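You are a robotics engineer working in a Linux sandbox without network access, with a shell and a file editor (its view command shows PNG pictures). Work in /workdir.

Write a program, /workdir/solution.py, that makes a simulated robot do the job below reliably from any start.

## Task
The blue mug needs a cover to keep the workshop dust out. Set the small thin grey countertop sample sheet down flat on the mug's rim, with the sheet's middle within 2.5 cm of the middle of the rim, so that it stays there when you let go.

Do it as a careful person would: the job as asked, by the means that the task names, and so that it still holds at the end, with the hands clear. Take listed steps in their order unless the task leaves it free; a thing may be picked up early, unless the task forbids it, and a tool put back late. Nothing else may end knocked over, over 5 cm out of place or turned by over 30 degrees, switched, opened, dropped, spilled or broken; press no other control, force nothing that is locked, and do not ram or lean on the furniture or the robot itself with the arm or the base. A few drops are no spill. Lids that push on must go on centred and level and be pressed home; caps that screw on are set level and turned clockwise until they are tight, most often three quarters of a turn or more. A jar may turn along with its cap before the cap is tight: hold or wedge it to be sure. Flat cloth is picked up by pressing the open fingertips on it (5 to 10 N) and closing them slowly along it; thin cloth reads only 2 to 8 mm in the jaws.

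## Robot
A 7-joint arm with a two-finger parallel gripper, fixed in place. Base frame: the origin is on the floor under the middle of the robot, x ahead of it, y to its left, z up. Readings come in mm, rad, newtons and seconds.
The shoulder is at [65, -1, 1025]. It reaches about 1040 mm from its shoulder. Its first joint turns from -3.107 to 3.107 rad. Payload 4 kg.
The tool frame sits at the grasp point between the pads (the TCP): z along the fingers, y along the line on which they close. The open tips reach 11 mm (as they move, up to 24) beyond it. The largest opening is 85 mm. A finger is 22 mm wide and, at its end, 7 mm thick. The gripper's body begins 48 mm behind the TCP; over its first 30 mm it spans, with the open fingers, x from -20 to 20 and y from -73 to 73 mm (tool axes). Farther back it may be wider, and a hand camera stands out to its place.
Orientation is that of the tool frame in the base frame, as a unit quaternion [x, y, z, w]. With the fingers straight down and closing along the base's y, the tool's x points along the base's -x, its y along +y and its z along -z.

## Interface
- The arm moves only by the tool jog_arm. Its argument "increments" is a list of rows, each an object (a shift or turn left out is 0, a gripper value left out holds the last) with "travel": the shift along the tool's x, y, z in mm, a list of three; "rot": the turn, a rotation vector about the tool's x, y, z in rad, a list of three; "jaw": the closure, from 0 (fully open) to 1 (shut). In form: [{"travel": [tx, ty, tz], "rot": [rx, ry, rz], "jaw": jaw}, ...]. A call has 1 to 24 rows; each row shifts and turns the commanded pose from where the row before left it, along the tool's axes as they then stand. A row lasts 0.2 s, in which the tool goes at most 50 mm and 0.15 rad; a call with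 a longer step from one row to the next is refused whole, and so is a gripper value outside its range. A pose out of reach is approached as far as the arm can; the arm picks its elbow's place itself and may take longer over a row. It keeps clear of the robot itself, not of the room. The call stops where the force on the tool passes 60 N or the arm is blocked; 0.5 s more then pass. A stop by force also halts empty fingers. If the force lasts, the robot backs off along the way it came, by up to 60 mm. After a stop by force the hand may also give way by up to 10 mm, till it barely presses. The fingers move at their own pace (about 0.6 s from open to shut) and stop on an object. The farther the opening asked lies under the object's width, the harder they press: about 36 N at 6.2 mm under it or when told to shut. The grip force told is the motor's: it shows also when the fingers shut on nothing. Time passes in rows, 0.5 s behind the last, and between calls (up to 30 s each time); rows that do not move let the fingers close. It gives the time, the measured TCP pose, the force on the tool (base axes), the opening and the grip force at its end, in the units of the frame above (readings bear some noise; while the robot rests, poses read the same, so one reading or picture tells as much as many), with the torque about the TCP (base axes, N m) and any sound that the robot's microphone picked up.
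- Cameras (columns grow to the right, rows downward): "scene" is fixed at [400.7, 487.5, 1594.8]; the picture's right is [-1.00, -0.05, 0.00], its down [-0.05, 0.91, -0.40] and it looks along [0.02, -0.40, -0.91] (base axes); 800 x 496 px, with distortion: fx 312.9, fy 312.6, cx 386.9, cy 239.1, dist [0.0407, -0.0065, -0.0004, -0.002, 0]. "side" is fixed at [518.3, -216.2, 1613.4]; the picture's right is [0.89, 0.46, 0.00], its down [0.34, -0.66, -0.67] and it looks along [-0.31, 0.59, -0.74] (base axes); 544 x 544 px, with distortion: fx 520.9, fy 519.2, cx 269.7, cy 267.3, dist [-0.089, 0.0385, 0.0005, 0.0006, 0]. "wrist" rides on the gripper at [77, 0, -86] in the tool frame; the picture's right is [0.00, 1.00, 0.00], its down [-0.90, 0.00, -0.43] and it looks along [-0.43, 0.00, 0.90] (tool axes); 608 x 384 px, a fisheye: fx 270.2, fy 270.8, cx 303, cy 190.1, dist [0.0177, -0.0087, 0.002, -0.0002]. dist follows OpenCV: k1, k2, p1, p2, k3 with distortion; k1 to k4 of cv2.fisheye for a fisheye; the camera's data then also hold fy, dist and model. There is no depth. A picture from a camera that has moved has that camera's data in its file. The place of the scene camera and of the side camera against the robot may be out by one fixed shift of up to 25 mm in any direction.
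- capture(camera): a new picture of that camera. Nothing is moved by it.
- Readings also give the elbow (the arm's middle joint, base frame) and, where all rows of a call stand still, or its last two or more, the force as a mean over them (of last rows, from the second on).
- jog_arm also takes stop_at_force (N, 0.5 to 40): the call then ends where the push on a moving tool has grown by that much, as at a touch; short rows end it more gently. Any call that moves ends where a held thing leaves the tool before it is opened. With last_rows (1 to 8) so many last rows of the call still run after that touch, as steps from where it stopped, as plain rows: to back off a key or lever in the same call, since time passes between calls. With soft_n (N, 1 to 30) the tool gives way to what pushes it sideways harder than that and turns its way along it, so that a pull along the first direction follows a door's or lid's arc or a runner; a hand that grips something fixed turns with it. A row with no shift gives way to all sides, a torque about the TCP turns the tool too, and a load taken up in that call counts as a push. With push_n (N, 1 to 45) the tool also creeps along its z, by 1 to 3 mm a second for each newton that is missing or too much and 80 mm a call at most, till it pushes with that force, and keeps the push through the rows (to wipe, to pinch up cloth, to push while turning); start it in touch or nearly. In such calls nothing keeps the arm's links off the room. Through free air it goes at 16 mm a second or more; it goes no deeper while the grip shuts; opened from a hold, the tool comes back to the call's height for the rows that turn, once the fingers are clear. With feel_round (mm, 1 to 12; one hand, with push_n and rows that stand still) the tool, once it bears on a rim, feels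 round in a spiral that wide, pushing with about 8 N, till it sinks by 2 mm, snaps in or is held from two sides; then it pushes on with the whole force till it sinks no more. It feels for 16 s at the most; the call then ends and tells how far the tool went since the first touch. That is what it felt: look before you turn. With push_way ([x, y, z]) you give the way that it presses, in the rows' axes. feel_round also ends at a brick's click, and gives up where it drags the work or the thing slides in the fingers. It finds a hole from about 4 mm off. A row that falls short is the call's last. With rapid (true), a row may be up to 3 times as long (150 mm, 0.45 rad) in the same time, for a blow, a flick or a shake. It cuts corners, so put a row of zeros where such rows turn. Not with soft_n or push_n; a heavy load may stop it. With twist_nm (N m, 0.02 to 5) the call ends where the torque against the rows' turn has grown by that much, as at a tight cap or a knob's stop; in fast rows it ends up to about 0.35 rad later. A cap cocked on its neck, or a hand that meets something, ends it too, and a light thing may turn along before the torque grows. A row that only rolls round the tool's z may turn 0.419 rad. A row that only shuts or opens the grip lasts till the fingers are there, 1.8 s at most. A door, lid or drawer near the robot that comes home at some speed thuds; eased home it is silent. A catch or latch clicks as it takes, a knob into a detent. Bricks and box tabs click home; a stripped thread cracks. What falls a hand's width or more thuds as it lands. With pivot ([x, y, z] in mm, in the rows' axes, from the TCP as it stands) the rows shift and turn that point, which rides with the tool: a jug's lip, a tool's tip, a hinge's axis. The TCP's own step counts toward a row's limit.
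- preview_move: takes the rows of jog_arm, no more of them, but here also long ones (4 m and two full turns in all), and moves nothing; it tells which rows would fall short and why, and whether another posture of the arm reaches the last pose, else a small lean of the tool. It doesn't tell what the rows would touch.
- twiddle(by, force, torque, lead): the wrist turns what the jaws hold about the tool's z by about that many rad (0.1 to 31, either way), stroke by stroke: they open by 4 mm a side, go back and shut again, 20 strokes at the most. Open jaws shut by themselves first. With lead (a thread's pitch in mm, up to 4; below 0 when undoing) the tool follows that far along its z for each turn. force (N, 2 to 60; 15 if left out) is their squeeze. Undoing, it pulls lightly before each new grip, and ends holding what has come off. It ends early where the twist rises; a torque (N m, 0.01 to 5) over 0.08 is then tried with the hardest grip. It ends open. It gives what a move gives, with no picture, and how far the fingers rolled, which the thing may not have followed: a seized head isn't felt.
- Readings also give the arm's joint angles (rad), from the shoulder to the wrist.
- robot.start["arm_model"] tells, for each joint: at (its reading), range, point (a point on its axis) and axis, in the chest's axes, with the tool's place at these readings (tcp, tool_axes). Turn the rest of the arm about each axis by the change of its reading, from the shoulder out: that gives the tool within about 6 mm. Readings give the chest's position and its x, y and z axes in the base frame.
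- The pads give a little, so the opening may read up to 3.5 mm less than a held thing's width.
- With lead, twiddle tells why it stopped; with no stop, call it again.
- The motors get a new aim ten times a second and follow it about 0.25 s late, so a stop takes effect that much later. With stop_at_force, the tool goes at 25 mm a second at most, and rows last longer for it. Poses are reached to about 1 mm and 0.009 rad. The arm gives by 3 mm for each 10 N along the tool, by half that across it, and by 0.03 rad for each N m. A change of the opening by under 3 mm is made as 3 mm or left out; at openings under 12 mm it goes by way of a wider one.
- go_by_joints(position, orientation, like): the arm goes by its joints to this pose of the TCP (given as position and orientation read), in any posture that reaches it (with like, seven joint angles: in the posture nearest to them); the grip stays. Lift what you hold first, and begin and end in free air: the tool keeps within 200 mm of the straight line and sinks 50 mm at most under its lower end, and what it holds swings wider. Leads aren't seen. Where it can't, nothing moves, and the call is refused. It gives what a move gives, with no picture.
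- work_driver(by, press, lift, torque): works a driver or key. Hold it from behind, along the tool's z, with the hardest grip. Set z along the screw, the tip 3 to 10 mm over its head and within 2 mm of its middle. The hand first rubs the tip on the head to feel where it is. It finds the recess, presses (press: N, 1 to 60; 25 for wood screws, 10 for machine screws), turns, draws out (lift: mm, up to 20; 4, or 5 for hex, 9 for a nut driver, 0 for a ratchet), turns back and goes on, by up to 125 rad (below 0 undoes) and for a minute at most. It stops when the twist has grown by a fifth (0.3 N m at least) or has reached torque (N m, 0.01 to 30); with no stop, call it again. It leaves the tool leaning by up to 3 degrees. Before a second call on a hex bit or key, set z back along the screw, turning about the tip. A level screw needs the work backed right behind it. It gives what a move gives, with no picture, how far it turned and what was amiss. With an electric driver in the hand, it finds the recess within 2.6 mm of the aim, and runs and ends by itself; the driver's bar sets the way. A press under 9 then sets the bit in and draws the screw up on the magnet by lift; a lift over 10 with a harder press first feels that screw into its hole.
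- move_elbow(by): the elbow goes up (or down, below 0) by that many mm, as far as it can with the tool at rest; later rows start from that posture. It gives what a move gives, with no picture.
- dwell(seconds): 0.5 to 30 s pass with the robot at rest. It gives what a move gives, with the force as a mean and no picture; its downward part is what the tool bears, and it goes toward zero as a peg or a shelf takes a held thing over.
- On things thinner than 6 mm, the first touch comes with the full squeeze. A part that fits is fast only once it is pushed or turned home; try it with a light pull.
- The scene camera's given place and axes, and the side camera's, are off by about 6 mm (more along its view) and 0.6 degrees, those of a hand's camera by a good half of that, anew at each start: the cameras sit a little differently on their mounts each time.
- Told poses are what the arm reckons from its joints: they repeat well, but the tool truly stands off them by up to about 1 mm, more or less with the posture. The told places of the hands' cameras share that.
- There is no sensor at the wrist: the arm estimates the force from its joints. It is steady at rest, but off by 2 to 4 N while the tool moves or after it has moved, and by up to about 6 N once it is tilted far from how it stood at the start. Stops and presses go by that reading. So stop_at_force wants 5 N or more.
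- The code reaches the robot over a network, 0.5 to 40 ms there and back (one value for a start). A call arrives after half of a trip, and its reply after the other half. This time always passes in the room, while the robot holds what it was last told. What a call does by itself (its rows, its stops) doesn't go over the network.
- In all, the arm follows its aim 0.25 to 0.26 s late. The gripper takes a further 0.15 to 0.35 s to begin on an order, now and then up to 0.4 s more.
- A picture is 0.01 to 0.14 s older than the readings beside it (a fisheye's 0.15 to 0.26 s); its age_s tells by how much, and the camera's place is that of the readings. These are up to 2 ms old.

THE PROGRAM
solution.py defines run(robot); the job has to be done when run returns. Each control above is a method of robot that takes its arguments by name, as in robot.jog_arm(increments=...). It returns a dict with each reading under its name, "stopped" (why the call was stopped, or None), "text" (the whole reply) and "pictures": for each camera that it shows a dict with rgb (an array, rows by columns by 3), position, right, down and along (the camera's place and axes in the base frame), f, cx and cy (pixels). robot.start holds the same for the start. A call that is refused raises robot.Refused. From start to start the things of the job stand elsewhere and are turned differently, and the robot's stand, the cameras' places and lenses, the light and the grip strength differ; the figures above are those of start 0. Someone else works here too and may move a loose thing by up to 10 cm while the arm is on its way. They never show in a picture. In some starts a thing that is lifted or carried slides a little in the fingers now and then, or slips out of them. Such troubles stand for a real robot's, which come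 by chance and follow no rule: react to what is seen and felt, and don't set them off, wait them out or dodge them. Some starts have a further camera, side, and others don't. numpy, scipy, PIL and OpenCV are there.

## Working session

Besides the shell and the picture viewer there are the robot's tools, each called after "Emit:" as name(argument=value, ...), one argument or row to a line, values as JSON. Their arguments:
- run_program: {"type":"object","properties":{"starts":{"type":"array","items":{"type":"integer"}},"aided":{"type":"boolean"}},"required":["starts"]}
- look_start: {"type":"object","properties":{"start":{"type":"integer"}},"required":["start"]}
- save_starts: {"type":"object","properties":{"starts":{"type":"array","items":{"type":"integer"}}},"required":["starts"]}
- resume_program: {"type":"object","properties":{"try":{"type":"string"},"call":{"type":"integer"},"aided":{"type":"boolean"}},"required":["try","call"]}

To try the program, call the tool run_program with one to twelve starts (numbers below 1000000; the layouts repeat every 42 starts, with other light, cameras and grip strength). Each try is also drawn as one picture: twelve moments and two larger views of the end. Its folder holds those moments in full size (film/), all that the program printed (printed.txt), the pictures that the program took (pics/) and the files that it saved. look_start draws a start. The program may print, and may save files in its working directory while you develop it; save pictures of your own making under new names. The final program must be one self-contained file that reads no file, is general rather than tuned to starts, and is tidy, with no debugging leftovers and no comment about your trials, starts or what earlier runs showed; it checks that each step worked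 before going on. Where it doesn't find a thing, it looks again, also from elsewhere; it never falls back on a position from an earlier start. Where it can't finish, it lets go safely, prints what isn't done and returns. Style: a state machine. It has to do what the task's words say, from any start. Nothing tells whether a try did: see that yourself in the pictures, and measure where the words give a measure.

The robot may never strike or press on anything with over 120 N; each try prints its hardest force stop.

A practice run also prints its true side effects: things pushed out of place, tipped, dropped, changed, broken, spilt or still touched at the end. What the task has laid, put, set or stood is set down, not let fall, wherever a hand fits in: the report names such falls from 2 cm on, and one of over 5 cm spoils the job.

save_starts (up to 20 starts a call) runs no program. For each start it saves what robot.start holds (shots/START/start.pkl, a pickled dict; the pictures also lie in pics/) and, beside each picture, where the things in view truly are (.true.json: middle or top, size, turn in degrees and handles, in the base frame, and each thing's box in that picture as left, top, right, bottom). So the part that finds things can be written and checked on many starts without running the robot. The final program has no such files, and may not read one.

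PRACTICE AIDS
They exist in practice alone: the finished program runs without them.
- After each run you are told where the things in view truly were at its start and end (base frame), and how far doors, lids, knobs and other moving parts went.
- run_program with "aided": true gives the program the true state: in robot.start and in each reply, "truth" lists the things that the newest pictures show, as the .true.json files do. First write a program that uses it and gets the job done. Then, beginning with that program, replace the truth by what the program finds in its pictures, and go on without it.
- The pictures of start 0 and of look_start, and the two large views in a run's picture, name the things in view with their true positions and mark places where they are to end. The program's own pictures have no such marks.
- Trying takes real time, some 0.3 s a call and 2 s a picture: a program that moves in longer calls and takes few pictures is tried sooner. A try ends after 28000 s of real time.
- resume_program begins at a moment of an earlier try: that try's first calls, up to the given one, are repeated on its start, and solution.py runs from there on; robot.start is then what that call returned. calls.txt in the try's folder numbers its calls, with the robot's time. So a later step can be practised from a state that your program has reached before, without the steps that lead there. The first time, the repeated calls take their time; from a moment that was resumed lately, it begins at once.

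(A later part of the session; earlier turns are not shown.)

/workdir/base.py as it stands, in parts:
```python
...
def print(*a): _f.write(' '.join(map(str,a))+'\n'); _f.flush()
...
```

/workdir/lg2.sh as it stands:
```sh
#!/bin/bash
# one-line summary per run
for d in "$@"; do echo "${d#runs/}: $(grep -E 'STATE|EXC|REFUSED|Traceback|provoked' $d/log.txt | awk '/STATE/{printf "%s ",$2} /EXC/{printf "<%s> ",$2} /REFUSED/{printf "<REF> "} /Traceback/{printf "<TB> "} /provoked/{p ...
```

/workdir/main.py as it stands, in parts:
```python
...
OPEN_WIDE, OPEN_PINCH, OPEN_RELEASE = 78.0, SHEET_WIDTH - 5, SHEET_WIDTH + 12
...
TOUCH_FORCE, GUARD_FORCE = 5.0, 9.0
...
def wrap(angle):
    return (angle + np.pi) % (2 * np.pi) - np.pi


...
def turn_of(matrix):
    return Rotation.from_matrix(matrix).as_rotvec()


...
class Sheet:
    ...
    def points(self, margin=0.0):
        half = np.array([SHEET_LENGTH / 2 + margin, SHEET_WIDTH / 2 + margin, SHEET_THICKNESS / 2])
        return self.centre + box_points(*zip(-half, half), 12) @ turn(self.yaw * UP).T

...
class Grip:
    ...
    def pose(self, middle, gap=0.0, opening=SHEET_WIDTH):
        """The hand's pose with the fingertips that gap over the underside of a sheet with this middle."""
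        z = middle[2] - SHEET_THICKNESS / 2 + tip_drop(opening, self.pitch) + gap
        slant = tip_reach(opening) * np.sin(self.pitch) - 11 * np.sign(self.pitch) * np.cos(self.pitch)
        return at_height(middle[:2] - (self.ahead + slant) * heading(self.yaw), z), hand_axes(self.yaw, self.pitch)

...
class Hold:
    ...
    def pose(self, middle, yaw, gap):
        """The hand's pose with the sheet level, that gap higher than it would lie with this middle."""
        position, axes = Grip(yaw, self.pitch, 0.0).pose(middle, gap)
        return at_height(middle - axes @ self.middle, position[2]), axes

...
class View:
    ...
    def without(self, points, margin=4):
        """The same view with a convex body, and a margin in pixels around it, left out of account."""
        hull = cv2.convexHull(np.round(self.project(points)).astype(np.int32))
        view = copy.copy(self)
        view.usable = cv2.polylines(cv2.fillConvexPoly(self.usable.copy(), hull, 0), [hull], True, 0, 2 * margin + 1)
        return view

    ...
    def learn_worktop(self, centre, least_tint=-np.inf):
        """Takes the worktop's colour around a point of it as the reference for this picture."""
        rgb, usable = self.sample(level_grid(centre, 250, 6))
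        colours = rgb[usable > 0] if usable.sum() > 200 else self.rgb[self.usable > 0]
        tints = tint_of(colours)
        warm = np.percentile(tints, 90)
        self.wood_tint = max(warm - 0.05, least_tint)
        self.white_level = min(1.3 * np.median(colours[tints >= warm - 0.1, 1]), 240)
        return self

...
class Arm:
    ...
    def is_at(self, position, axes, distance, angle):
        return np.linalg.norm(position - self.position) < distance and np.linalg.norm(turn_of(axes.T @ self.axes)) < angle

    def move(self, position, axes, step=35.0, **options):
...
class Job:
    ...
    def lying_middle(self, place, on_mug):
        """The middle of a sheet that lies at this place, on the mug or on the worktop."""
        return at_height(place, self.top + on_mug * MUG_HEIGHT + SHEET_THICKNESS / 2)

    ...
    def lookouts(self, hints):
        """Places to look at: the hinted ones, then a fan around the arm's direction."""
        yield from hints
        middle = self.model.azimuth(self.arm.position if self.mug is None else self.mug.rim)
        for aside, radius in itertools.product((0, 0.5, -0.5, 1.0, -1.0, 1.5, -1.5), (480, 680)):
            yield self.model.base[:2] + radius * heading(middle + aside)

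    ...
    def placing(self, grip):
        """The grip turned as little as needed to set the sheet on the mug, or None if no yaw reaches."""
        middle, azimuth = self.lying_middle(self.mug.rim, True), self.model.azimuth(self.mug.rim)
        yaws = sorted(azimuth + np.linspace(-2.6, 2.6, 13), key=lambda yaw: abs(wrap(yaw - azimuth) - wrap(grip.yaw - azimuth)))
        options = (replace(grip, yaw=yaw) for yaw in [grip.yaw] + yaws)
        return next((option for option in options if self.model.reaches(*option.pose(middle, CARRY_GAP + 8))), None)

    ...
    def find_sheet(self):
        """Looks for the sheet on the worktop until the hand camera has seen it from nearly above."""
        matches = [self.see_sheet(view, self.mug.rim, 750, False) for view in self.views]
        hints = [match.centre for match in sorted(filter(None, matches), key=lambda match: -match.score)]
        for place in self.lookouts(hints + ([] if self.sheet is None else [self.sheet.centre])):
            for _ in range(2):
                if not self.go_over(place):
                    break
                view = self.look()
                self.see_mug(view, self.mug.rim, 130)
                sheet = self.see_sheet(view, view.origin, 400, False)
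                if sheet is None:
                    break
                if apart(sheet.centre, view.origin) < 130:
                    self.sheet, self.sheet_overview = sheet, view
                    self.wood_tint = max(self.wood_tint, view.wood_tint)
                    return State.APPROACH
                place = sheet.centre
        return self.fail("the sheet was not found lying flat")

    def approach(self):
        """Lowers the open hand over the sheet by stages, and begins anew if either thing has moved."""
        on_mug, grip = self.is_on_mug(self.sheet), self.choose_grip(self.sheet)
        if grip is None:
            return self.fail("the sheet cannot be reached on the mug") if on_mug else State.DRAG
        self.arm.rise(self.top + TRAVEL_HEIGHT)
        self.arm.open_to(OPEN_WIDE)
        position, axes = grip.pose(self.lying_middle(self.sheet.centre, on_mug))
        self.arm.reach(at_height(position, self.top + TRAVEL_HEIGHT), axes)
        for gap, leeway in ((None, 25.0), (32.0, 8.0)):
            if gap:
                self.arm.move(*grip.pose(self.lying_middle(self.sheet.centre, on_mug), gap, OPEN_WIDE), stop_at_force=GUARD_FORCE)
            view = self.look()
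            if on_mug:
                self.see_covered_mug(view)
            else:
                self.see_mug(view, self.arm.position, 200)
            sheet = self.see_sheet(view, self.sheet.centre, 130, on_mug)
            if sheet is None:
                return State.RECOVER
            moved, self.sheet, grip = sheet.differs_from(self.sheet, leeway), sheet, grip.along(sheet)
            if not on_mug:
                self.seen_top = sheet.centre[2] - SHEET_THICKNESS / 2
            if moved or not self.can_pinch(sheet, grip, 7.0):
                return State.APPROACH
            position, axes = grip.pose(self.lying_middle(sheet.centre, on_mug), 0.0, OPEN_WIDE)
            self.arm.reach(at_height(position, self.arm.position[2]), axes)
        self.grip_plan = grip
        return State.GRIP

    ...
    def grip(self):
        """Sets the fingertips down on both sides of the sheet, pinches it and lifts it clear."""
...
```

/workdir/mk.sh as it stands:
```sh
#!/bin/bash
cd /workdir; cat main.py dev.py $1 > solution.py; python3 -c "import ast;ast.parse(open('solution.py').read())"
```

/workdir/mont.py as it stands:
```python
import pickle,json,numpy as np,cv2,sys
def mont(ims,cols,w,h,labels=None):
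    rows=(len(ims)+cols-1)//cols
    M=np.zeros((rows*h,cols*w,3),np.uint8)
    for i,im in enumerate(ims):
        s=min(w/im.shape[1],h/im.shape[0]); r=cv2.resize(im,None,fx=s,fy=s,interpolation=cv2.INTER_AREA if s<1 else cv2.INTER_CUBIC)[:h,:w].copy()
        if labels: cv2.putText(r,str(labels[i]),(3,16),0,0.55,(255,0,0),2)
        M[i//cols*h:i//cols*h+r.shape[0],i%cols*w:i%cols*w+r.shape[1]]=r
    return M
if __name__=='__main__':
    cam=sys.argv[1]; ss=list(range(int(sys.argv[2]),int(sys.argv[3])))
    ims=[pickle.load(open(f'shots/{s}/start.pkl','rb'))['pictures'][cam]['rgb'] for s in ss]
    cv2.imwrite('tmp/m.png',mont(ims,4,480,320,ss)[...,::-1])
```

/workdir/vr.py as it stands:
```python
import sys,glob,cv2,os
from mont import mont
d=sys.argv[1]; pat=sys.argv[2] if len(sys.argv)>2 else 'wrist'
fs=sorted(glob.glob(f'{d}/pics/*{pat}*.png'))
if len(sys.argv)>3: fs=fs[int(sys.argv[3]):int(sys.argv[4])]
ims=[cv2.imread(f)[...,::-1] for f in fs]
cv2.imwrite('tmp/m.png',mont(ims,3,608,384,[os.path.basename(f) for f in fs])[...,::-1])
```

```bash
cd /workdir && cp main.py main_v2.py && python3 - <<'E'
s=open('main.py').read()
def rep(a,b):
    global s
    assert s.count(a)==1,(a,s.count(a))
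    s=s.replace(a,b)
rep("min(1.3 * np.median(colours","min(1.12 * np.median(colours")
rep("itertools.product((0, 0.5, -0.5, 1.0, -1.0, 1.5, -1.5), (480, 680))","itertools.product((0, 0.5, -0.5, 1.0, -1.0), (480, 680))")
rep("self.sheet, self.sheet_overview = sheet, view\n","self.sheet, self.sheet_overview = sheet, view.without(sheet.points(), 6)\n")
rep("""        return np.linalg.norm(position - self.position) < distance and np.linalg.norm(turn_of(axes.T @ self.axes)) < angle
""","""        return (np.linalg.norm(position - self.position) < distance
                and np.linalg.norm(turn_of(axes.T @ self.axes)) < angle)
""")
rep("""        yaws = sorted(azimuth + np.linspace(-2.6, 2.6, 13), key=lambda yaw: abs(wrap(yaw - azimuth) - wrap(grip.yaw - azimuth)))
        options = (replace(grip, yaw=yaw) for yaw in [grip.yaw] + yaws)
""","""        asides = sorted(np.linspace(-2.6, 2.6, 13), key=lambda aside: abs(aside - wrap(grip.yaw - azimuth)))
        options = [grip] + [replace(grip, yaw=azimuth + aside) for aside in asides]
""")
rep("""                self.arm.move(*grip.pose(self.lying_middle(self.sheet.centre, on_mug), gap, OPEN_WIDE), stop_at_force=GUARD_FORCE)
""","""                position, axes = grip.pose(self.lying_middle(self.sheet.centre, on_mug), gap, OPEN_WIDE)
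                self.arm.move(position, axes, stop_at_force=GUARD_FORCE)
""")
open('main.py','w').write(s)
E
awk 'length>120{print FILENAME": "FNR": "length}' main.py; python3 -m pyflakes main.py 2>&1 | head; python3 - <<'E'
import ast,re
s=open('/workdir/main.py').read()
t=ast.parse(s)
names=[n.name for n in ast.walk(t) if isinstance(n,(ast.FunctionDef,ast.ClassDef))]+[x.id for n in t.body if isinstance(n,ast.Assign) for x in ast.walk(n.targets[0]) if isinstance(x,ast.Name)]
for n in names:
    if len(re.findall(r'\b'+n+r'\b',s))<2: print('once',n)
E
./mk.sh; tail -3 solution.py
```

```text
python3.13: No module named pyflakes
once find_mug
once approach
once carry
once set_down
        _p('END t', px.last['time_s'], 'cpu %.1f' % (_time.process_time() - t0))
        _pk.dump(_LOG, open('log.pkl', 'wb'))
def _hook(job, px): pass
```

Emit:
run_program(
  starts=[100,101,102,103,104,105,106,107,108,109,110,111],
)

```text
start 100: the program ran to its end; ended at 61 s after 48 calls; force stops 0; side effects: none; picture: runs/020_start100/film.png
truly, at the start (base frame, mm): countertop sample middle [462.0, 251.0, 891.0], turned -45.0 degrees; mug middle [483.0, 430.0, 936.0], turned -172.0 degrees
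truly, at the end (base frame, mm): countertop sample middle [501.0, 432.0, 986.0], turned -11.0 degrees; mug middle [483.0, 430.0, 936.0], turned -172.0 degrees; cut list middle [573.0, 613.0, 889.0], its own corners [[449.0, 625.0, 889.0], [652.0, 517.0, 889.0], [696.0, 601.0, 889.0], [493.0, 708.0, 889.0]], 100% lying open

start 101: the program ran to its end; ended at 61 s after 46 calls; force stops 0; side effects: none; picture: runs/020_start101/film.png
truly, at the start (base frame, mm): countertop sample middle [264.0, 441.0, 891.0], turned -45.0 degrees; mug middle [215.0, 574.0, 936.0], turned 52.0 degrees; cut list middle [431.0, 613.0, 889.0], its own corners [[307.0, 625.0, 889.0], [510.0, 517.0, 889.0], [555.0, 601.0, 889.0], [352.0, 708.0, 889.0]], 100% lying open
truly, at the end (base frame, mm): countertop sample middle [206.0, 559.0, 986.0], turned 26.0 degrees; mug middle [215.0, 574.0, 936.0], turned 52.0 degrees; cut list middle [431.0, 613.0, 889.0], its own corners [[307.0, 625.0, 889.0], [510.0, 517.0, 889.0], [555.0, 601.0, 889.0], [352.0, 708.0, 889.0]], 100% lying open

start 102: the program ran to its end; ended at 122 s after 93 calls; force stops 0; side effects: none; picture: runs/020_start102/film.png
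truly, at the start (base frame, mm): countertop sample middle [493.0, 359.0, 891.0], turned -45.0 degrees; mug middle [326.0, 408.0, 936.0], turned -91.0 degrees
truly, at the end (base frame, mm): countertop sample middle [328.0, 425.0, 986.0], turned 65.0 degrees; mug middle [326.0, 408.0, 936.0], turned -91.0 degrees; cut list middle [502.0, 683.0, 889.0], its own corners [[378.0, 695.0, 889.0], [581.0, 587.0, 889.0], [626.0, 671.0, 889.0], [423.0, 779.0, 889.0]], 100% lying open

start 103: the program ran to its end; ended at 61 s after 46 calls; force stops 0; side effects: none; picture: runs/020_start103/film.png
truly, at the start (base frame, mm): countertop sample middle [354.0, 297.0, 891.0], turned -45.0 degrees; mug middle [346.0, 457.0, 936.0], turned -109.0 degrees
truly, at the end (base frame, mm): countertop sample middle [354.0, 472.0, 986.0], turned -179.0 degrees; mug middle [346.0, 457.0, 936.0], turned -109.0 degrees; cut list middle [467.0, 577.0, 889.0], its own corners [[343.0, 589.0, 889.0], [546.0, 481.0, 889.0], [591.0, 565.0, 889.0], [387.0, 673.0, 889.0]], 100% lying open

start 104: the program ran to its end; ended at 72 s after 51 calls; force stops 0; side effects: none; picture: runs/020_start104/film.png
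truly, at the start (base frame, mm): countertop sample middle [602.0, 77.0, 891.0], turned -45.0 degrees; mug middle [227.0, 495.0, 936.0], turned 172.0 degrees
truly, at the end (base frame, mm): countertop sample middle [246.0, 493.0, 986.0], turned 41.0 degrees; mug middle [227.0, 495.0, 936.0], turned 172.0 degrees; cut list middle [573.0, 613.0, 889.0], its own corners [[449.0, 625.0, 889.0], [652.0, 517.0, 889.0], [696.0, 601.0, 889.0], [493.0, 708.0, 889.0]], 100% lying open

start 105: the program ran to its end; ended at 62 s after 48 calls; force stops 0; side effects: none; picture: runs/020_start105/film.png
truly, at the start (base frame, mm): countertop sample middle [377.0, 396.0, 891.0], turned -45.0 degrees; mug middle [175.0, 504.0, 936.0], turned -11.0 degrees
truly, at the end (base frame, mm): countertop sample middle [160.0, 509.0, 986.0], turned -118.0 degrees; mug middle [175.0, 504.0, 936.0], turned -11.0 degrees; cut list middle [431.0, 613.0, 889.0], its own corners [[307.0, 625.0, 889.0], [510.0, 517.0, 889.0], [555.0, 601.0, 889.0], [352.0, 708.0, 889.0]], 100% lying open

start 106: the program ran to its end; ended at 111 s after 92 calls; force stops 1, the hardest at 60 N; side effects: none; picture: runs/020_start106/film.png
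truly, at the start (base frame, mm): countertop sample middle [612.0, 55.0, 891.0], turned -45.0 degrees; mug middle [508.0, 126.0, 936.0], turned 119.0 degrees
truly, at the end (base frame, mm): countertop sample middle [519.0, 112.0, 986.0], turned 53.0 degrees; mug middle [509.0, 128.0, 936.0], turned 116.0 degrees
truly, parts that move: island near top drawer slides from 0 (shut) to 420 (open) mm: 0 at the start, 0 to 0 on the way, 0 at the end

start 107: the program ran to its end; ended at 62 s after 47 calls; force stops 0; side effects: none; picture: runs/020_start107/film.png
truly, at the start (base frame, mm): countertop sample middle [323.0, 479.0, 891.0], turned -45.0 degrees; mug middle [495.0, 345.0, 936.0], turned -57.0 degrees
truly, at the end (base frame, mm): countertop sample middle [486.0, 361.0, 986.0], turned -126.0 degrees; mug middle [495.0, 345.0, 936.0], turned -57.0 degrees; cut list middle [467.0, 648.0, 889.0], its own corners [[343.0, 660.0, 889.0], [546.0, 552.0, 889.0], [591.0, 636.0, 889.0], [387.0, 744.0, 889.0]], 100% lying open

start 108: the program ran to its end; ended at 61 s after 47 calls; force stops 0; side effects: none; picture: runs/020_start108/film.png
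truly, at the start (base frame, mm): countertop sample middle [496.0, 134.0, 891.0], turned -45.0 degrees; mug middle [581.0, 310.0, 936.0], turned 56.0 degrees
truly, at the end (base frame, mm): countertop sample middle [571.0, 292.0, 986.0], turned -25.0 degrees; mug middle [581.0, 310.0, 936.0], turned 56.0 degrees; cut list middle [537.0, 577.0, 889.0], its own corners [[414.0, 589.0, 889.0], [617.0, 481.0, 889.0], [661.0, 565.0, 889.0], [458.0, 673.0, 889.0]], 100% lying open

start 109: the program ran to its end; ended at 148 s after 101 calls; force stops 0; side effects: none; picture: runs/020_start109/film.png
truly, at the start (base frame, mm): countertop sample middle [540.0, 426.0, 891.0], turned -45.0 degrees; mug middle [366.0, 353.0, 936.0], turned 144.0 degrees
truly, at the end (base frame, mm): countertop sample middle [382.0, 345.0, 986.0], turned 118.0 degrees; mug middle [366.0, 353.0, 936.0], turned 144.0 degrees; cut list middle [537.0, 577.0, 889.0], its own corners [[414.0, 589.0, 889.0], [617.0, 481.0, 889.0], [661.0, 565.0, 889.0], [458.0, 673.0, 889.0]], 100% lying open; island near top drawer middle [649.0, 412.0, 738.0], slid to 0.0 (shut 0.0, open 420.0)
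truly, parts that move: island near top drawer slides from 0 (shut) to 420 (open) mm: 0 at the start, 0 to 0 on the way, 0 at the end; island near middle drawer slides from 0 (shut) to 420 (open) mm: 0 at the start, 0 to 0 on the way, 0 at the end

start 110: the program ran to its end; ended at 63 s after 48 calls; force stops 0; side effects: none; picture: runs/020_start110/film.png
truly, at the start (base frame, mm): countertop sample middle [363.0, 234.0, 891.0], turned -45.0 degrees; mug middle [395.0, 464.0, 936.0], turned -82.0 degrees
truly, at the end (base frame, mm): countertop sample middle [394.0, 477.0, 986.0], turned -7.0 degrees; mug middle [395.0, 464.0, 936.0], turned -82.0 degrees; cut list middle [537.0, 577.0, 889.0], its own corners [[413.0, 589.0, 889.0], [616.0, 481.0, 889.0], [661.0, 565.0, 889.0], [458.0, 673.0, 889.0]], 100% lying open

start 111: the program ran to its end; ended at 113 s after 79 calls; force stops 0; side effects: none; picture: runs/020_start111/film.png
truly, at the start (base frame, mm): countertop sample middle [660.0, 251.0, 891.0], turned -45.0 degrees; mug middle [402.0, 340.0, 936.0], turned 75.0 degrees
truly, at the end (base frame, mm): countertop sample middle [400.0, 323.0, 986.0], turned 76.0 degrees; mug middle [402.0, 340.0, 936.0], turned 75.0 degrees; cut list middle [537.0, 648.0, 889.0], its own corners [[413.0, 660.0, 889.0], [616.0, 552.0, 889.0], [661.0, 636.0, 889.0], [458.0, 744.0, 889.0]], 100% lying open; island near top drawer middle [649.0, 483.0, 738.0], slid to 0.0 (shut 0.0, open 420.0)
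truly, parts that move: island near top drawer slides from 0 (shut) to 420 (open) mm: 0 at the start, 0 to 0 on the way, 0 at the end
```

```bash
cd /workdir && ./lg2.sh runs/020_*; cut -c1-230 runs/020_start106/log.txt | sed -n 1,110p
```

```text
020_start100: F A G C S K  | 0m 
020_start101: F A G C S K  | 0m 
020_start102: F A A G C <Slipped> R F A G C S K M K  | 0m 
020_start103: F A G C S K  | 0m 
020_start104: F A G C S K  | 0m 
020_start105: F A G C S K  | 0m 
020_start106: F A G C S C S <Slipped> R M K A G S K  | 0m 
020_start107: F A G C S K  | 0m 
020_start108: F A G C S K  | 0m 
020_start109: F A G C <Slipped> R F A G <Slipped> R F A G C S K  | 0m 
020_start110: F A G C S K  | 0m 
020_start111: F A G C <Slipped> R F A G C S K  | 0m 
STATE find_mug
   #1 capture scene
   #2 capture side
   #3 go_by_joints 0  t 8.5 p [451.0, 146.5, 1145.6] F [-1.5, -1.9, 0.9] w 85.1 gf 0.1 j [0.46, -0.06, 0.02, 1.69, 0.14, 1.09, -0.32] 
   #5 capture wrist
   #6 jog_arm 5  t 11.1 p [477.1, -12.0, 1144.4] F [-0.6, -1.7, 1.3] w 85.1 gf 0.0 j [0.25, -0.07, 0.34, 1.7, -0.1, 1.09, 0.29] 
   #8 capture wrist
   #9 go_by_joints 0  t 13.9 p [464.5, 67.9, 1105.1] F [-0.2, -2.2, 2.0] w 85.1 gf 0.0 j [0.18, -0.07, 0.01, 1.83, 0.0, 0.95, 0.0] 
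   #11 capture wrist
     rim [517.3, 110.8, 985.3] score 0.83 (True,)
   est top 890.3 None mug [517.3, 110.8, 985.3] n 3
STATE find_sheet
     sheet [613.4, 56.5, 896.3] 135.3 score 0.66 reach 750 
     sheet [630.6, 74.0, 882.3] 136.0 score 0.47 reach 750 
     sheet [622.2, 64.8, 908.3] 134.7 score 0.74 reach 750 
   #12 jog_arm 4  t 18.1 p [602.2, 61.7, 1105.1] F [-1.2, -3.4, 1.6] w 85.1 gf 0.1 j [0.15, 0.25, 0.05, 1.48, -0.02, 0.98, 0.01] 
   #14 capture wrist
     rim [541.9, 108.4, 985.3] score 0.13 (True,)
     sheet [615.2, 55.6, 894.3] 135.3 score 0.54 reach 400 
   est top 890.3 None mug [517.3, 110.8, 985.3] n 3 sheet [615.2, 55.6, 894.3] 135
STATE approach
   #15 jog_arm 1  t 20.5 p [601.9, 62.0, 1105.6] F [-0.8, -3.4, 1.3] w 78.0 gf 0.1 j [0.15, 0.25, 0.05, 1.47, -0.02, 0.98, 0.01] 
   #16 jog_arm 12  t 23.4 p [625.6, 44.9, 1060.5] F [-0.9, 0.4, 1.9] w 78.4 gf 0.0 j [0.18, 0.64, 0.22, 0.91, -0.13, 1.6, -0.78] 
   #18 capture wrist
     rim [558.0, 45.6, 985.3] score 0.26 (True,)
     sheet [615.7, 53.0, 892.3] 134.0 score 0.69 reach 130 
   #19 jog_arm 1  t 25.4 p [626.4, 41.6, 1060.5] F [-0.8, 0.9, 0.9] w 78.4 gf 0.0 j [0.16, 0.65, 0.22, 0.9, -0.14, 1.6, -0.79] 
   #20 jog_arm 4 {'stop_at_force': 9.0} t 30.9 p [626.0, 43.1, 936.0] F [0.0, -0.4, 1.1] w 78.0 gf 0.1 j [0.18, 0.7, 0.21, 1.2, -0.14, 1.26, -0.78] 
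   #22 capture wrist
     rim [656.0, 20.2, 985.3] score 0.00 (True,)
     sheet [614.0, 53.6, 892.3] 134.7 score 0.78 reach 130 
   #23 jog_arm 1  t 32.9 p [624.1, 42.8, 936.2] F [0.6, -0.8, 0.4] w 78.4 gf 0.0 j [0.18, 0.7, 0.21, 1.21, -0.14, 1.25, -0.77] 
   est top 890.3 None mug [517.3, 110.8, 985.3] n 3 sheet [614.0, 53.6, 892.3] 135 grip 315 0 -15
STATE grip
   #24 jog_arm 24 {'stop_at_force': 5.0} t 38.2 p [625.1, 43.4, 902.2] F [-0.8, -0.9, 4.1] w 78.4 gf 1.3 j [0.18, 0.73, 0.2, 1.26, -0.15, 1.16, -0.76] 
   #25 jog_arm 15 {'stop_at_force': 5.0} t 39.4 p [624.8, 43.1, 905.3] F [-3.2, -0.3, 5.7] w 69.2 gf 1.6 j [0.18, 0.72, 0.2, 1.26, -0.14, 1.17, -0.76] STOP stopped in row 4: the force on the tool changed by
   #27 capture wrist
     sheet [613.8, 53.8, 890.3] 134.7 score 0.37 reach 130 
   #28 jog_arm 8  t 44.5 p [624.9, 43.0, 909.5] F [0.0, -0.1, 2.3] w 52.0 gf 18.2 j [0.18, 0.72, 0.2, 1.26, -0.14, 1.18, -0.76] 
   #30 capture wrist
     hold ([-14.5, -0.1, 17.5], 0.0) score> 0.5
   #31 jog_arm 3  t 46.7 p [623.8, 42.8, 924.2] F [0.9, -0.8, -1.0] w 52.0 gf 18.0 j [0.18, 0.7, 0.21, 1.24, -0.14, 1.21, -0.76] 
   #32 jog_arm 1  t 47.4 p [625.5, 43.2, 925.4] F [-0.8, -0.9, -0.4] w 52.0 gf 17.9 j [0.18, 0.71, 0.21, 1.23, -0.14, 1.22, -0.76] 
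   est top 890.3 888.4 mug [517.3, 110.8, 985.3] n 3 sheet [613.8, 53.8, 890.3] 135 grip 315 0 -15
STATE carry
   #33 jog_arm 5  t 48.9 p [624.9, 43.5, 1020.9] F [-0.5, 0.3, -1.2] w 52.0 gf 17.6 j [0.18, 0.65, 0.22, 1.03, -0.13, 1.48, -0.78] 
   #34 jog_arm 16  t 52.6 p [616.1, 69.1, 1020.9] F [0.8, 0.3, -0.3] w 52.0 gf 18.1 j [0.03, 0.64, -0.19, 1.04, 0.11, 1.47, 0.84] 
   #36 capture wrist
     hold ([-14.2, -0.1, 17.8], -1.3) score> 0.5
     rim [518.2, 113.2, 985.3] score 0.83 (True,)
   est top 890.3 888.4 mug [518.2, 113.2, 985.3] n 1 sheet [613.8, 53.8, 890.3] 135 grip 315 0 -15
STATE set_down
   #37 jog_arm 5  t 55.4 p [525.7, 125.2, 1019.9] F [0.5, -0.5, 0.2] w 52.0 gf 17.5 j [0.13, 0.46, -0.22, 1.36, 0.11, 1.35, 0.68] 
   #39 capture wrist
     hold ([-12.8, -0.1, 20.9], -7.1) score> 0.4
     rim [491.5, 118.6, 985.3] score 0.32 (False,)
   #40 jog_arm 1  t 57.3 p [526.2, 125.7, 1015.1] F [0.4, 0.4, -0.2] w 52.0 gf 17.3 j [0.2, 0.52, -0.2, 1.29, 0.18, 1.44, 0.62] 
   #41 jog_arm 11 {'stop_at_force': 5.0} t 59.6 p [525.6, 125.9, 1006.0] F [0.3, 0.5, 1.4] w 52.0 gf 17.8 j [0.2, 0.52, -0.2, 1.31, 0.18, 1.42, 0.61] STOP stopped in row 9: the force on the tool changed by
   #43 capture wrist
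     hold ([-13.5, -0.1, 19.0], -3.9) score> 0.5
     rim [522.7, 149.2, 985.3] score 0.27 (False,)
   est top 890.3 888.4 mug [518.2, 113.2, 985.3] n 1 sheet [613.8, 53.8, 890.3] 135 grip 315 0 -15
STATE carry
   #44 jog_arm 1  t 61.4 p [525.5, 125.5, 1020.9] F [0.4, -0.9, -0.5] w 52.0 gf 17.2 j [0.16, 0.49, -0.21, 1.31, 0.14, 1.41, 0.65] 
   #45 jog_arm 5  t 62.9 p [616.2, 70.5, 1021.1] F [-0.3, 1.1, 0.4] w 52.0 gf 17.9 j [0.08, 0.68, -0.18, 0.97, 0.16, 1.55, 0.79] 
   #47 capture wrist
     hold ([-15.4, -0.1, 19.0], -3.2) score> 0.5
     rim [518.2, 113.8, 985.3] score 0.81 (True,)
   est top 890.3 888.4 mug [518.2, 113.8, 985.3] n 1 sheet [613.8, 53.8, 890.3] 135 grip 315 0 -15
STATE set_down
   #48 jog_arm 5  t 65.6 p [526.7, 128.5, 1021.3] F [0.3, -0.2, 0.3] w 52.0 gf 17.5 j [0.16, 0.48, -0.21, 1.32, 0.13, 1.4, 0.64] 
   #50 capture wrist
     hold ([-16.1, -0.1, 17.5], 0.0) score> 0.4
     rim [487.6, 117.7, 985.3] score 0.30 (False,)
   #51 jog_arm 1  t 67.5 p [527.0, 128.3, 1014.4] F [-0.2, -0.2, 0.2] w 52.0 gf 17.7 j [0.12, 0.45, -0.22, 1.39, 0.1, 1.31, 0.67] 
   #52 jog_arm 12 {'stop_at_force': 5.0} t 69.2 p [526.6, 129.0, 1009.1] F [-0.8, -0.1, 4.5] w 44.9 gf 0.1 j [0.13, 0.46, -0.22, 1.4, 0.1, 1.29, 0.66] STOP stopped in row 7: the force on the tool passed its
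   EXC Slipped ['set_down:896', 'feel_down:523', 'glide:483']
   est top 890.3 888.4 mug [518.2, 113.8, 985.3] n 1 sheet [613.8, 53.8, 890.3] 135 grip 315 0 -15
STATE recover
   #53 jog_arm 1  t 70.5 p [527.4, 128.2, 1007.5] F [-0.6, -0.2, 2.4] w 64.9 gf 0.0 j [0.13, 0.46, -0.22, 1.4, 0.11, 1.29, 0.66] 
   #54 jog_arm 3  t 71.7 p [527.2, 128.3, 1059.1] F [0.1, -1.1, -1.3] w 64.9 gf 0.0 j [0.13, 0.43, -0.22, 1.28, 0.1, 1.44, 0.67] 
   #55 jog_arm 1  t 72.8 p [527.2, 128.3, 1059.1] F [0.1, -1.0, -1.4] w 85.1 gf 0.0 j [0.13, 0.43, -0.22, 1.28, 0.1, 1.44, 0.67] 
   est top 890.3 888.4 mug [518.2, 113.8, 985.3] n 1 sheet [613.8, 53.8, 890.3] 135 grip 315 0 -15
STATE find_mug
   #56 capture scene
   #57 capture side
   #58 jog_arm 11  t 75.5 p [499.1, 109.1, 1103.4] F [-0.6, -2.9, 0.7] w 85.1 gf 0.0 j [0.1, 0.04, -0.14, 1.73, 0.0, 0.95, 0.0] 
   #60 capture wrist
     sheet [539.9, 108.3, 991.3] 54.0 score 0.57 reach 60 
     rim [518.9, 111.9, 989.3] score 0.78 (False,)
   est top 890.3 888.4 mug [518.9, 111.9, 989.3] n 1 sheet [539.9, 108.3, 991.3] 54 grip 315 0 -15
STATE check
   #61 jog_arm 1  t 77.4 p [499.3, 109.0, 1103.5] F [-0.5, -2.8, 0.7] w 85.1 gf 0.0 j [0.1, 0.04, -0.14, 1.72, 0.0, 0.95, 0.0] 
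   #63 capture wrist
     sheet [539.9, 107.8, 991.3] 53.3 score 0.54 reach 60 
     rim [518.9, 112.3, 989.3] score 0.78 (False,)
   est top 890.3 888.4 mug [518.9, 112.3, 989.3] n 1 sheet [539.9, 107.8, 991.3] 53 grip 315 0 -15
STATE approach
   #64 jog_arm 1  t 79.8 p [498.9, 109.1, 1103.4] F [0.4, -2.5, 1.4] w 78.4 gf 0.0 j [0.1, 0.04, -0.15, 1.73, 0.01, 0.94, -0.0] 
   #65 jog_arm 10  t 82.3 p [527.8, 91.3, 1058.0] F [-0.1, -1.3, 0.8] w 78.4 gf 0.1 j [0.07, 0.41, -0.19, 1.3, 0.08, 1.43, 0.68] 
   #67 capture wrist
     sheet [539.2, 109.6, 987.3] 52.6 score 0.44 reach 60 
     rim [518.2, 114.7, 985.3] score 0.73 (False,)
     sheet [539.2, 109.7, 987.3] 52.6 score 0.44 reach 130 
   #68 jog_arm 1  t 84.4 p [527.3, 94.4, 1058.0] F [0.9, -0.9, 0.4] w 78.4 gf 0.2 j [0.08, 0.41, -0.18, 1.3, 0.08, 1.43, 0.66] 
   #69 jog_arm 1 {'stop_at_force': 9.0} t 86.0 p [527.3, 93.7, 1029.4] F [-0.6, -0.1, 1.1] w 78.4 gf 0.0 j [0.08, 0.43, -0.18, 1.38, 0.08, 1.34, 0.66] 
   #71 capture wrist
     sheet [540.0, 109.0, 987.3] 53.3 score 0.46 reach 60 
     rim [519.6, 114.1, 985.3] score 0.71 (False,)
     sheet [540.0, 109.0, 987.3] 53.3 score 0.46 reach 130 
```

View /workdir/runs/020_start106/film.png

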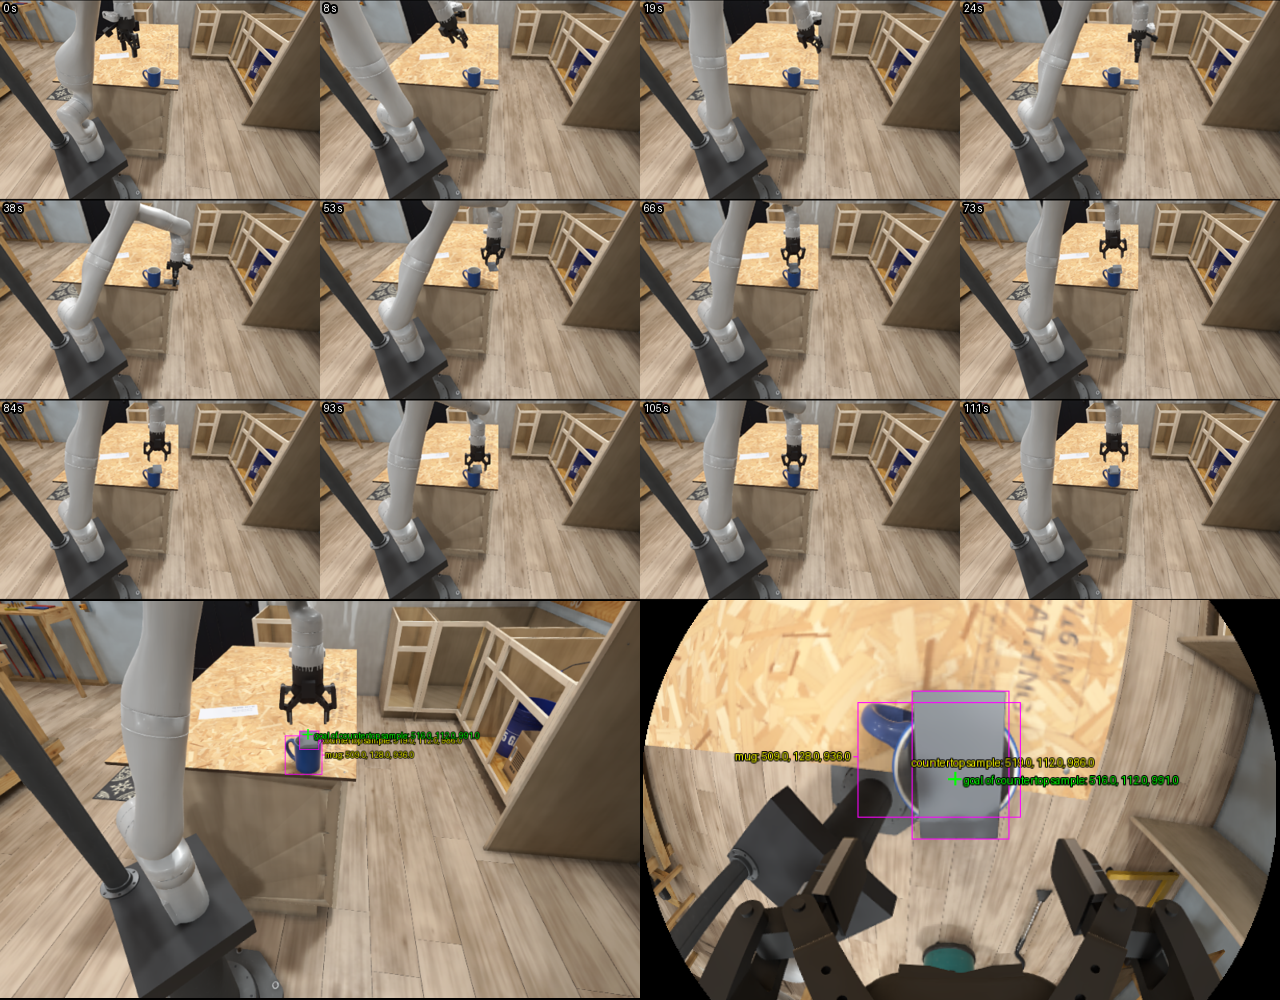

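```bash
cd /workdir && ls runs/020_start106 runs/020_start106/pics | head -60; sed -n 48,56p runs/020_start106/calls.txt | cut -c1-400; python3 vr.py runs/020_start106 wrist 8 17; cut -c1-230 runs/020_start106/log.txt | sed -n 110,150p
```

```text
runs/020_start106:
calls.txt
film
film.png
log.pkl
log.txt
pics
printed.txt
solution.py

runs/020_start106/pics:
000_scene.json
000_scene.png
000_side.json
000_side.png
000_wrist.json
000_wrist.png
001_scene.json
001_scene.png
002_side.json
002_side.png
006_wrist.json
006_wrist.png
009_wrist.json
009_wrist.png
013_wrist.json
013_wrist.png
017_wrist.json
017_wrist.png
022_wrist.json
022_wrist.png
027_wrist.json
027_wrist.png
033_wrist.json
033_wrist.png
037_wrist.json
037_wrist.png
044_wrist.json
044_wrist.png
047_wrist.json
047_wrist.png
052_wrist.json
052_wrist.png
056_wrist.json
056_wrist.png
060_wrist.json
060_wrist.png
067_scene.json
067_scene.png
068_side.json
068_side.png
071_wrist.json
071_wrist.png
075_wrist.json
075_wrist.png
079_wrist.json
079_wrist.png
084_wrist.json
084_wrist.png
089_wrist.json
48 65.6 s jog_arm
49 66.6 s dwell
50 66.6 s capture
51 67.5 s jog_arm
52 69.2 s jog_arm
53 70.5 s jog_arm
54 71.7 s jog_arm
55 72.8 s jog_arm
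56 72.8 s capture
     sheet [540.0, 109.0, 987.3] 53.3 score 0.46 reach 130 
   #72 jog_arm 1  t 88.2 p [527.8, 93.0, 1029.6] F [-0.8, -1.1, 0.3] w 78.4 gf 0.0 j [0.07, 0.43, -0.19, 1.37, 0.08, 1.35, 0.67] 
   est top 890.3 888.4 mug [519.6, 114.1, 985.3] n 1 sheet [540.0, 109.0, 987.3] 53 grip 53 0 20
STATE grip
   #73 jog_arm 22 {'stop_at_force': 5.0} t 93.1 p [528.2, 93.1, 996.7] F [-0.9, 0.8, 0.9] w 78.4 gf 0.1 j [0.07, 0.45, -0.19, 1.45, 0.08, 1.25, 0.67] 
   #75 capture wrist
     sheet [540.0, 109.0, 987.3] 53.3 score 0.40 reach 130 
   #76 jog_arm 8  t 97.9 p [528.0, 92.9, 1003.1] F [0.4, -0.3, 0.5] w 52.0 gf 16.1 j [0.07, 0.44, -0.19, 1.43, 0.08, 1.27, 0.67] 
   #78 capture wrist
     hold ([19.8, -0.2, 14.8], 0.0) score> 0.5
   #79 jog_arm 3  t 100.0 p [528.2, 93.3, 1018.8] F [-0.1, -0.5, -0.5] w 52.0 gf 15.8 j [0.08, 0.43, -0.19, 1.4, 0.08, 1.31, 0.66] 
   est top 890.3 888.4 mug [519.6, 114.1, 985.3] n 1 sheet [540.0, 109.0, 987.3] 53 grip 53 0 20
STATE set_down
   #80 jog_arm 1  t 100.8 p [507.4, 98.3, 1020.7] F [0.1, -1.0, -1.0] w 52.0 gf 16.1 j [0.09, 0.39, -0.19, 1.46, 0.08, 1.3, 0.64] 
   #82 capture wrist
     hold ([20.7, -0.2, 15.9], 1.3) score> 0.5
     rim [517.8, 113.8, 985.3] score 0.60 (False,)
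   #83 jog_arm 1  t 102.6 p [506.7, 97.3, 1013.4] F [0.1, -0.9, 0.4] w 52.0 gf 15.8 j [0.06, 0.38, -0.2, 1.49, 0.06, 1.26, 0.67] 
   #84 jog_arm 11 {'stop_at_force': 5.0} t 104.8 p [507.8, 97.0, 1004.7] F [-0.8, -0.2, 3.0] w 52.0 gf 16.4 j [0.06, 0.39, -0.2, 1.51, 0.06, 1.23, 0.66] STOP stopped in row 9: the force on the tool changed by
   #86 capture wrist
     hold ([20.7, -0.2, 15.0], 0.6) score> 0.5
     rim [517.2, 114.1, 985.3] score 0.65 (False,)
   #87 jog_arm 1  t 107.1 p [507.8, 97.0, 1004.7] F [-0.8, -0.3, 2.7] w 63.9 gf 0.1 j [0.06, 0.39, -0.2, 1.51, 0.06, 1.23, 0.66] 
   #88 jog_arm 3  t 108.2 p [507.6, 97.2, 1017.0] F [-0.7, -0.5, -0.8] w 63.9 gf 0.0 j [0.06, 0.38, -0.2, 1.48, 0.06, 1.27, 0.67] 
   est top 890.3 888.4 mug [519.6, 114.1, 985.3] n 1 sheet [540.0, 109.0, 987.3] 53 grip 53 0 20
STATE check
   #89 jog_arm 2  t 109.1 p [507.3, 96.6, 1058.4] F [0.5, -1.3, -0.3] w 63.9 gf 0.1 j [0.06, 0.36, -0.2, 1.38, 0.05, 1.39, 0.67] 
   #90 jog_arm 1  t 110.4 p [507.3, 96.6, 1058.4] F [0.3, -1.2, -0.3] w 85.1 gf 0.2 j [0.06, 0.36, -0.2, 1.38, 0.05, 1.39, 0.67] 
   #92 capture wrist
     sheet [519.6, 114.0, 989.3] 53.3 score 0.34 reach 60 
     rim [518.1, 114.9, 987.3] score 0.75 (False,)
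   est top 890.3 888.4 mug [518.1, 114.9, 987.3] n 1 sheet [519.6, 114.0, 989.3] 53 grip 53 0 20
The sheet lies on the mug, 2 mm from the rim's middle.
END t 111.4 cpu 6.6
```

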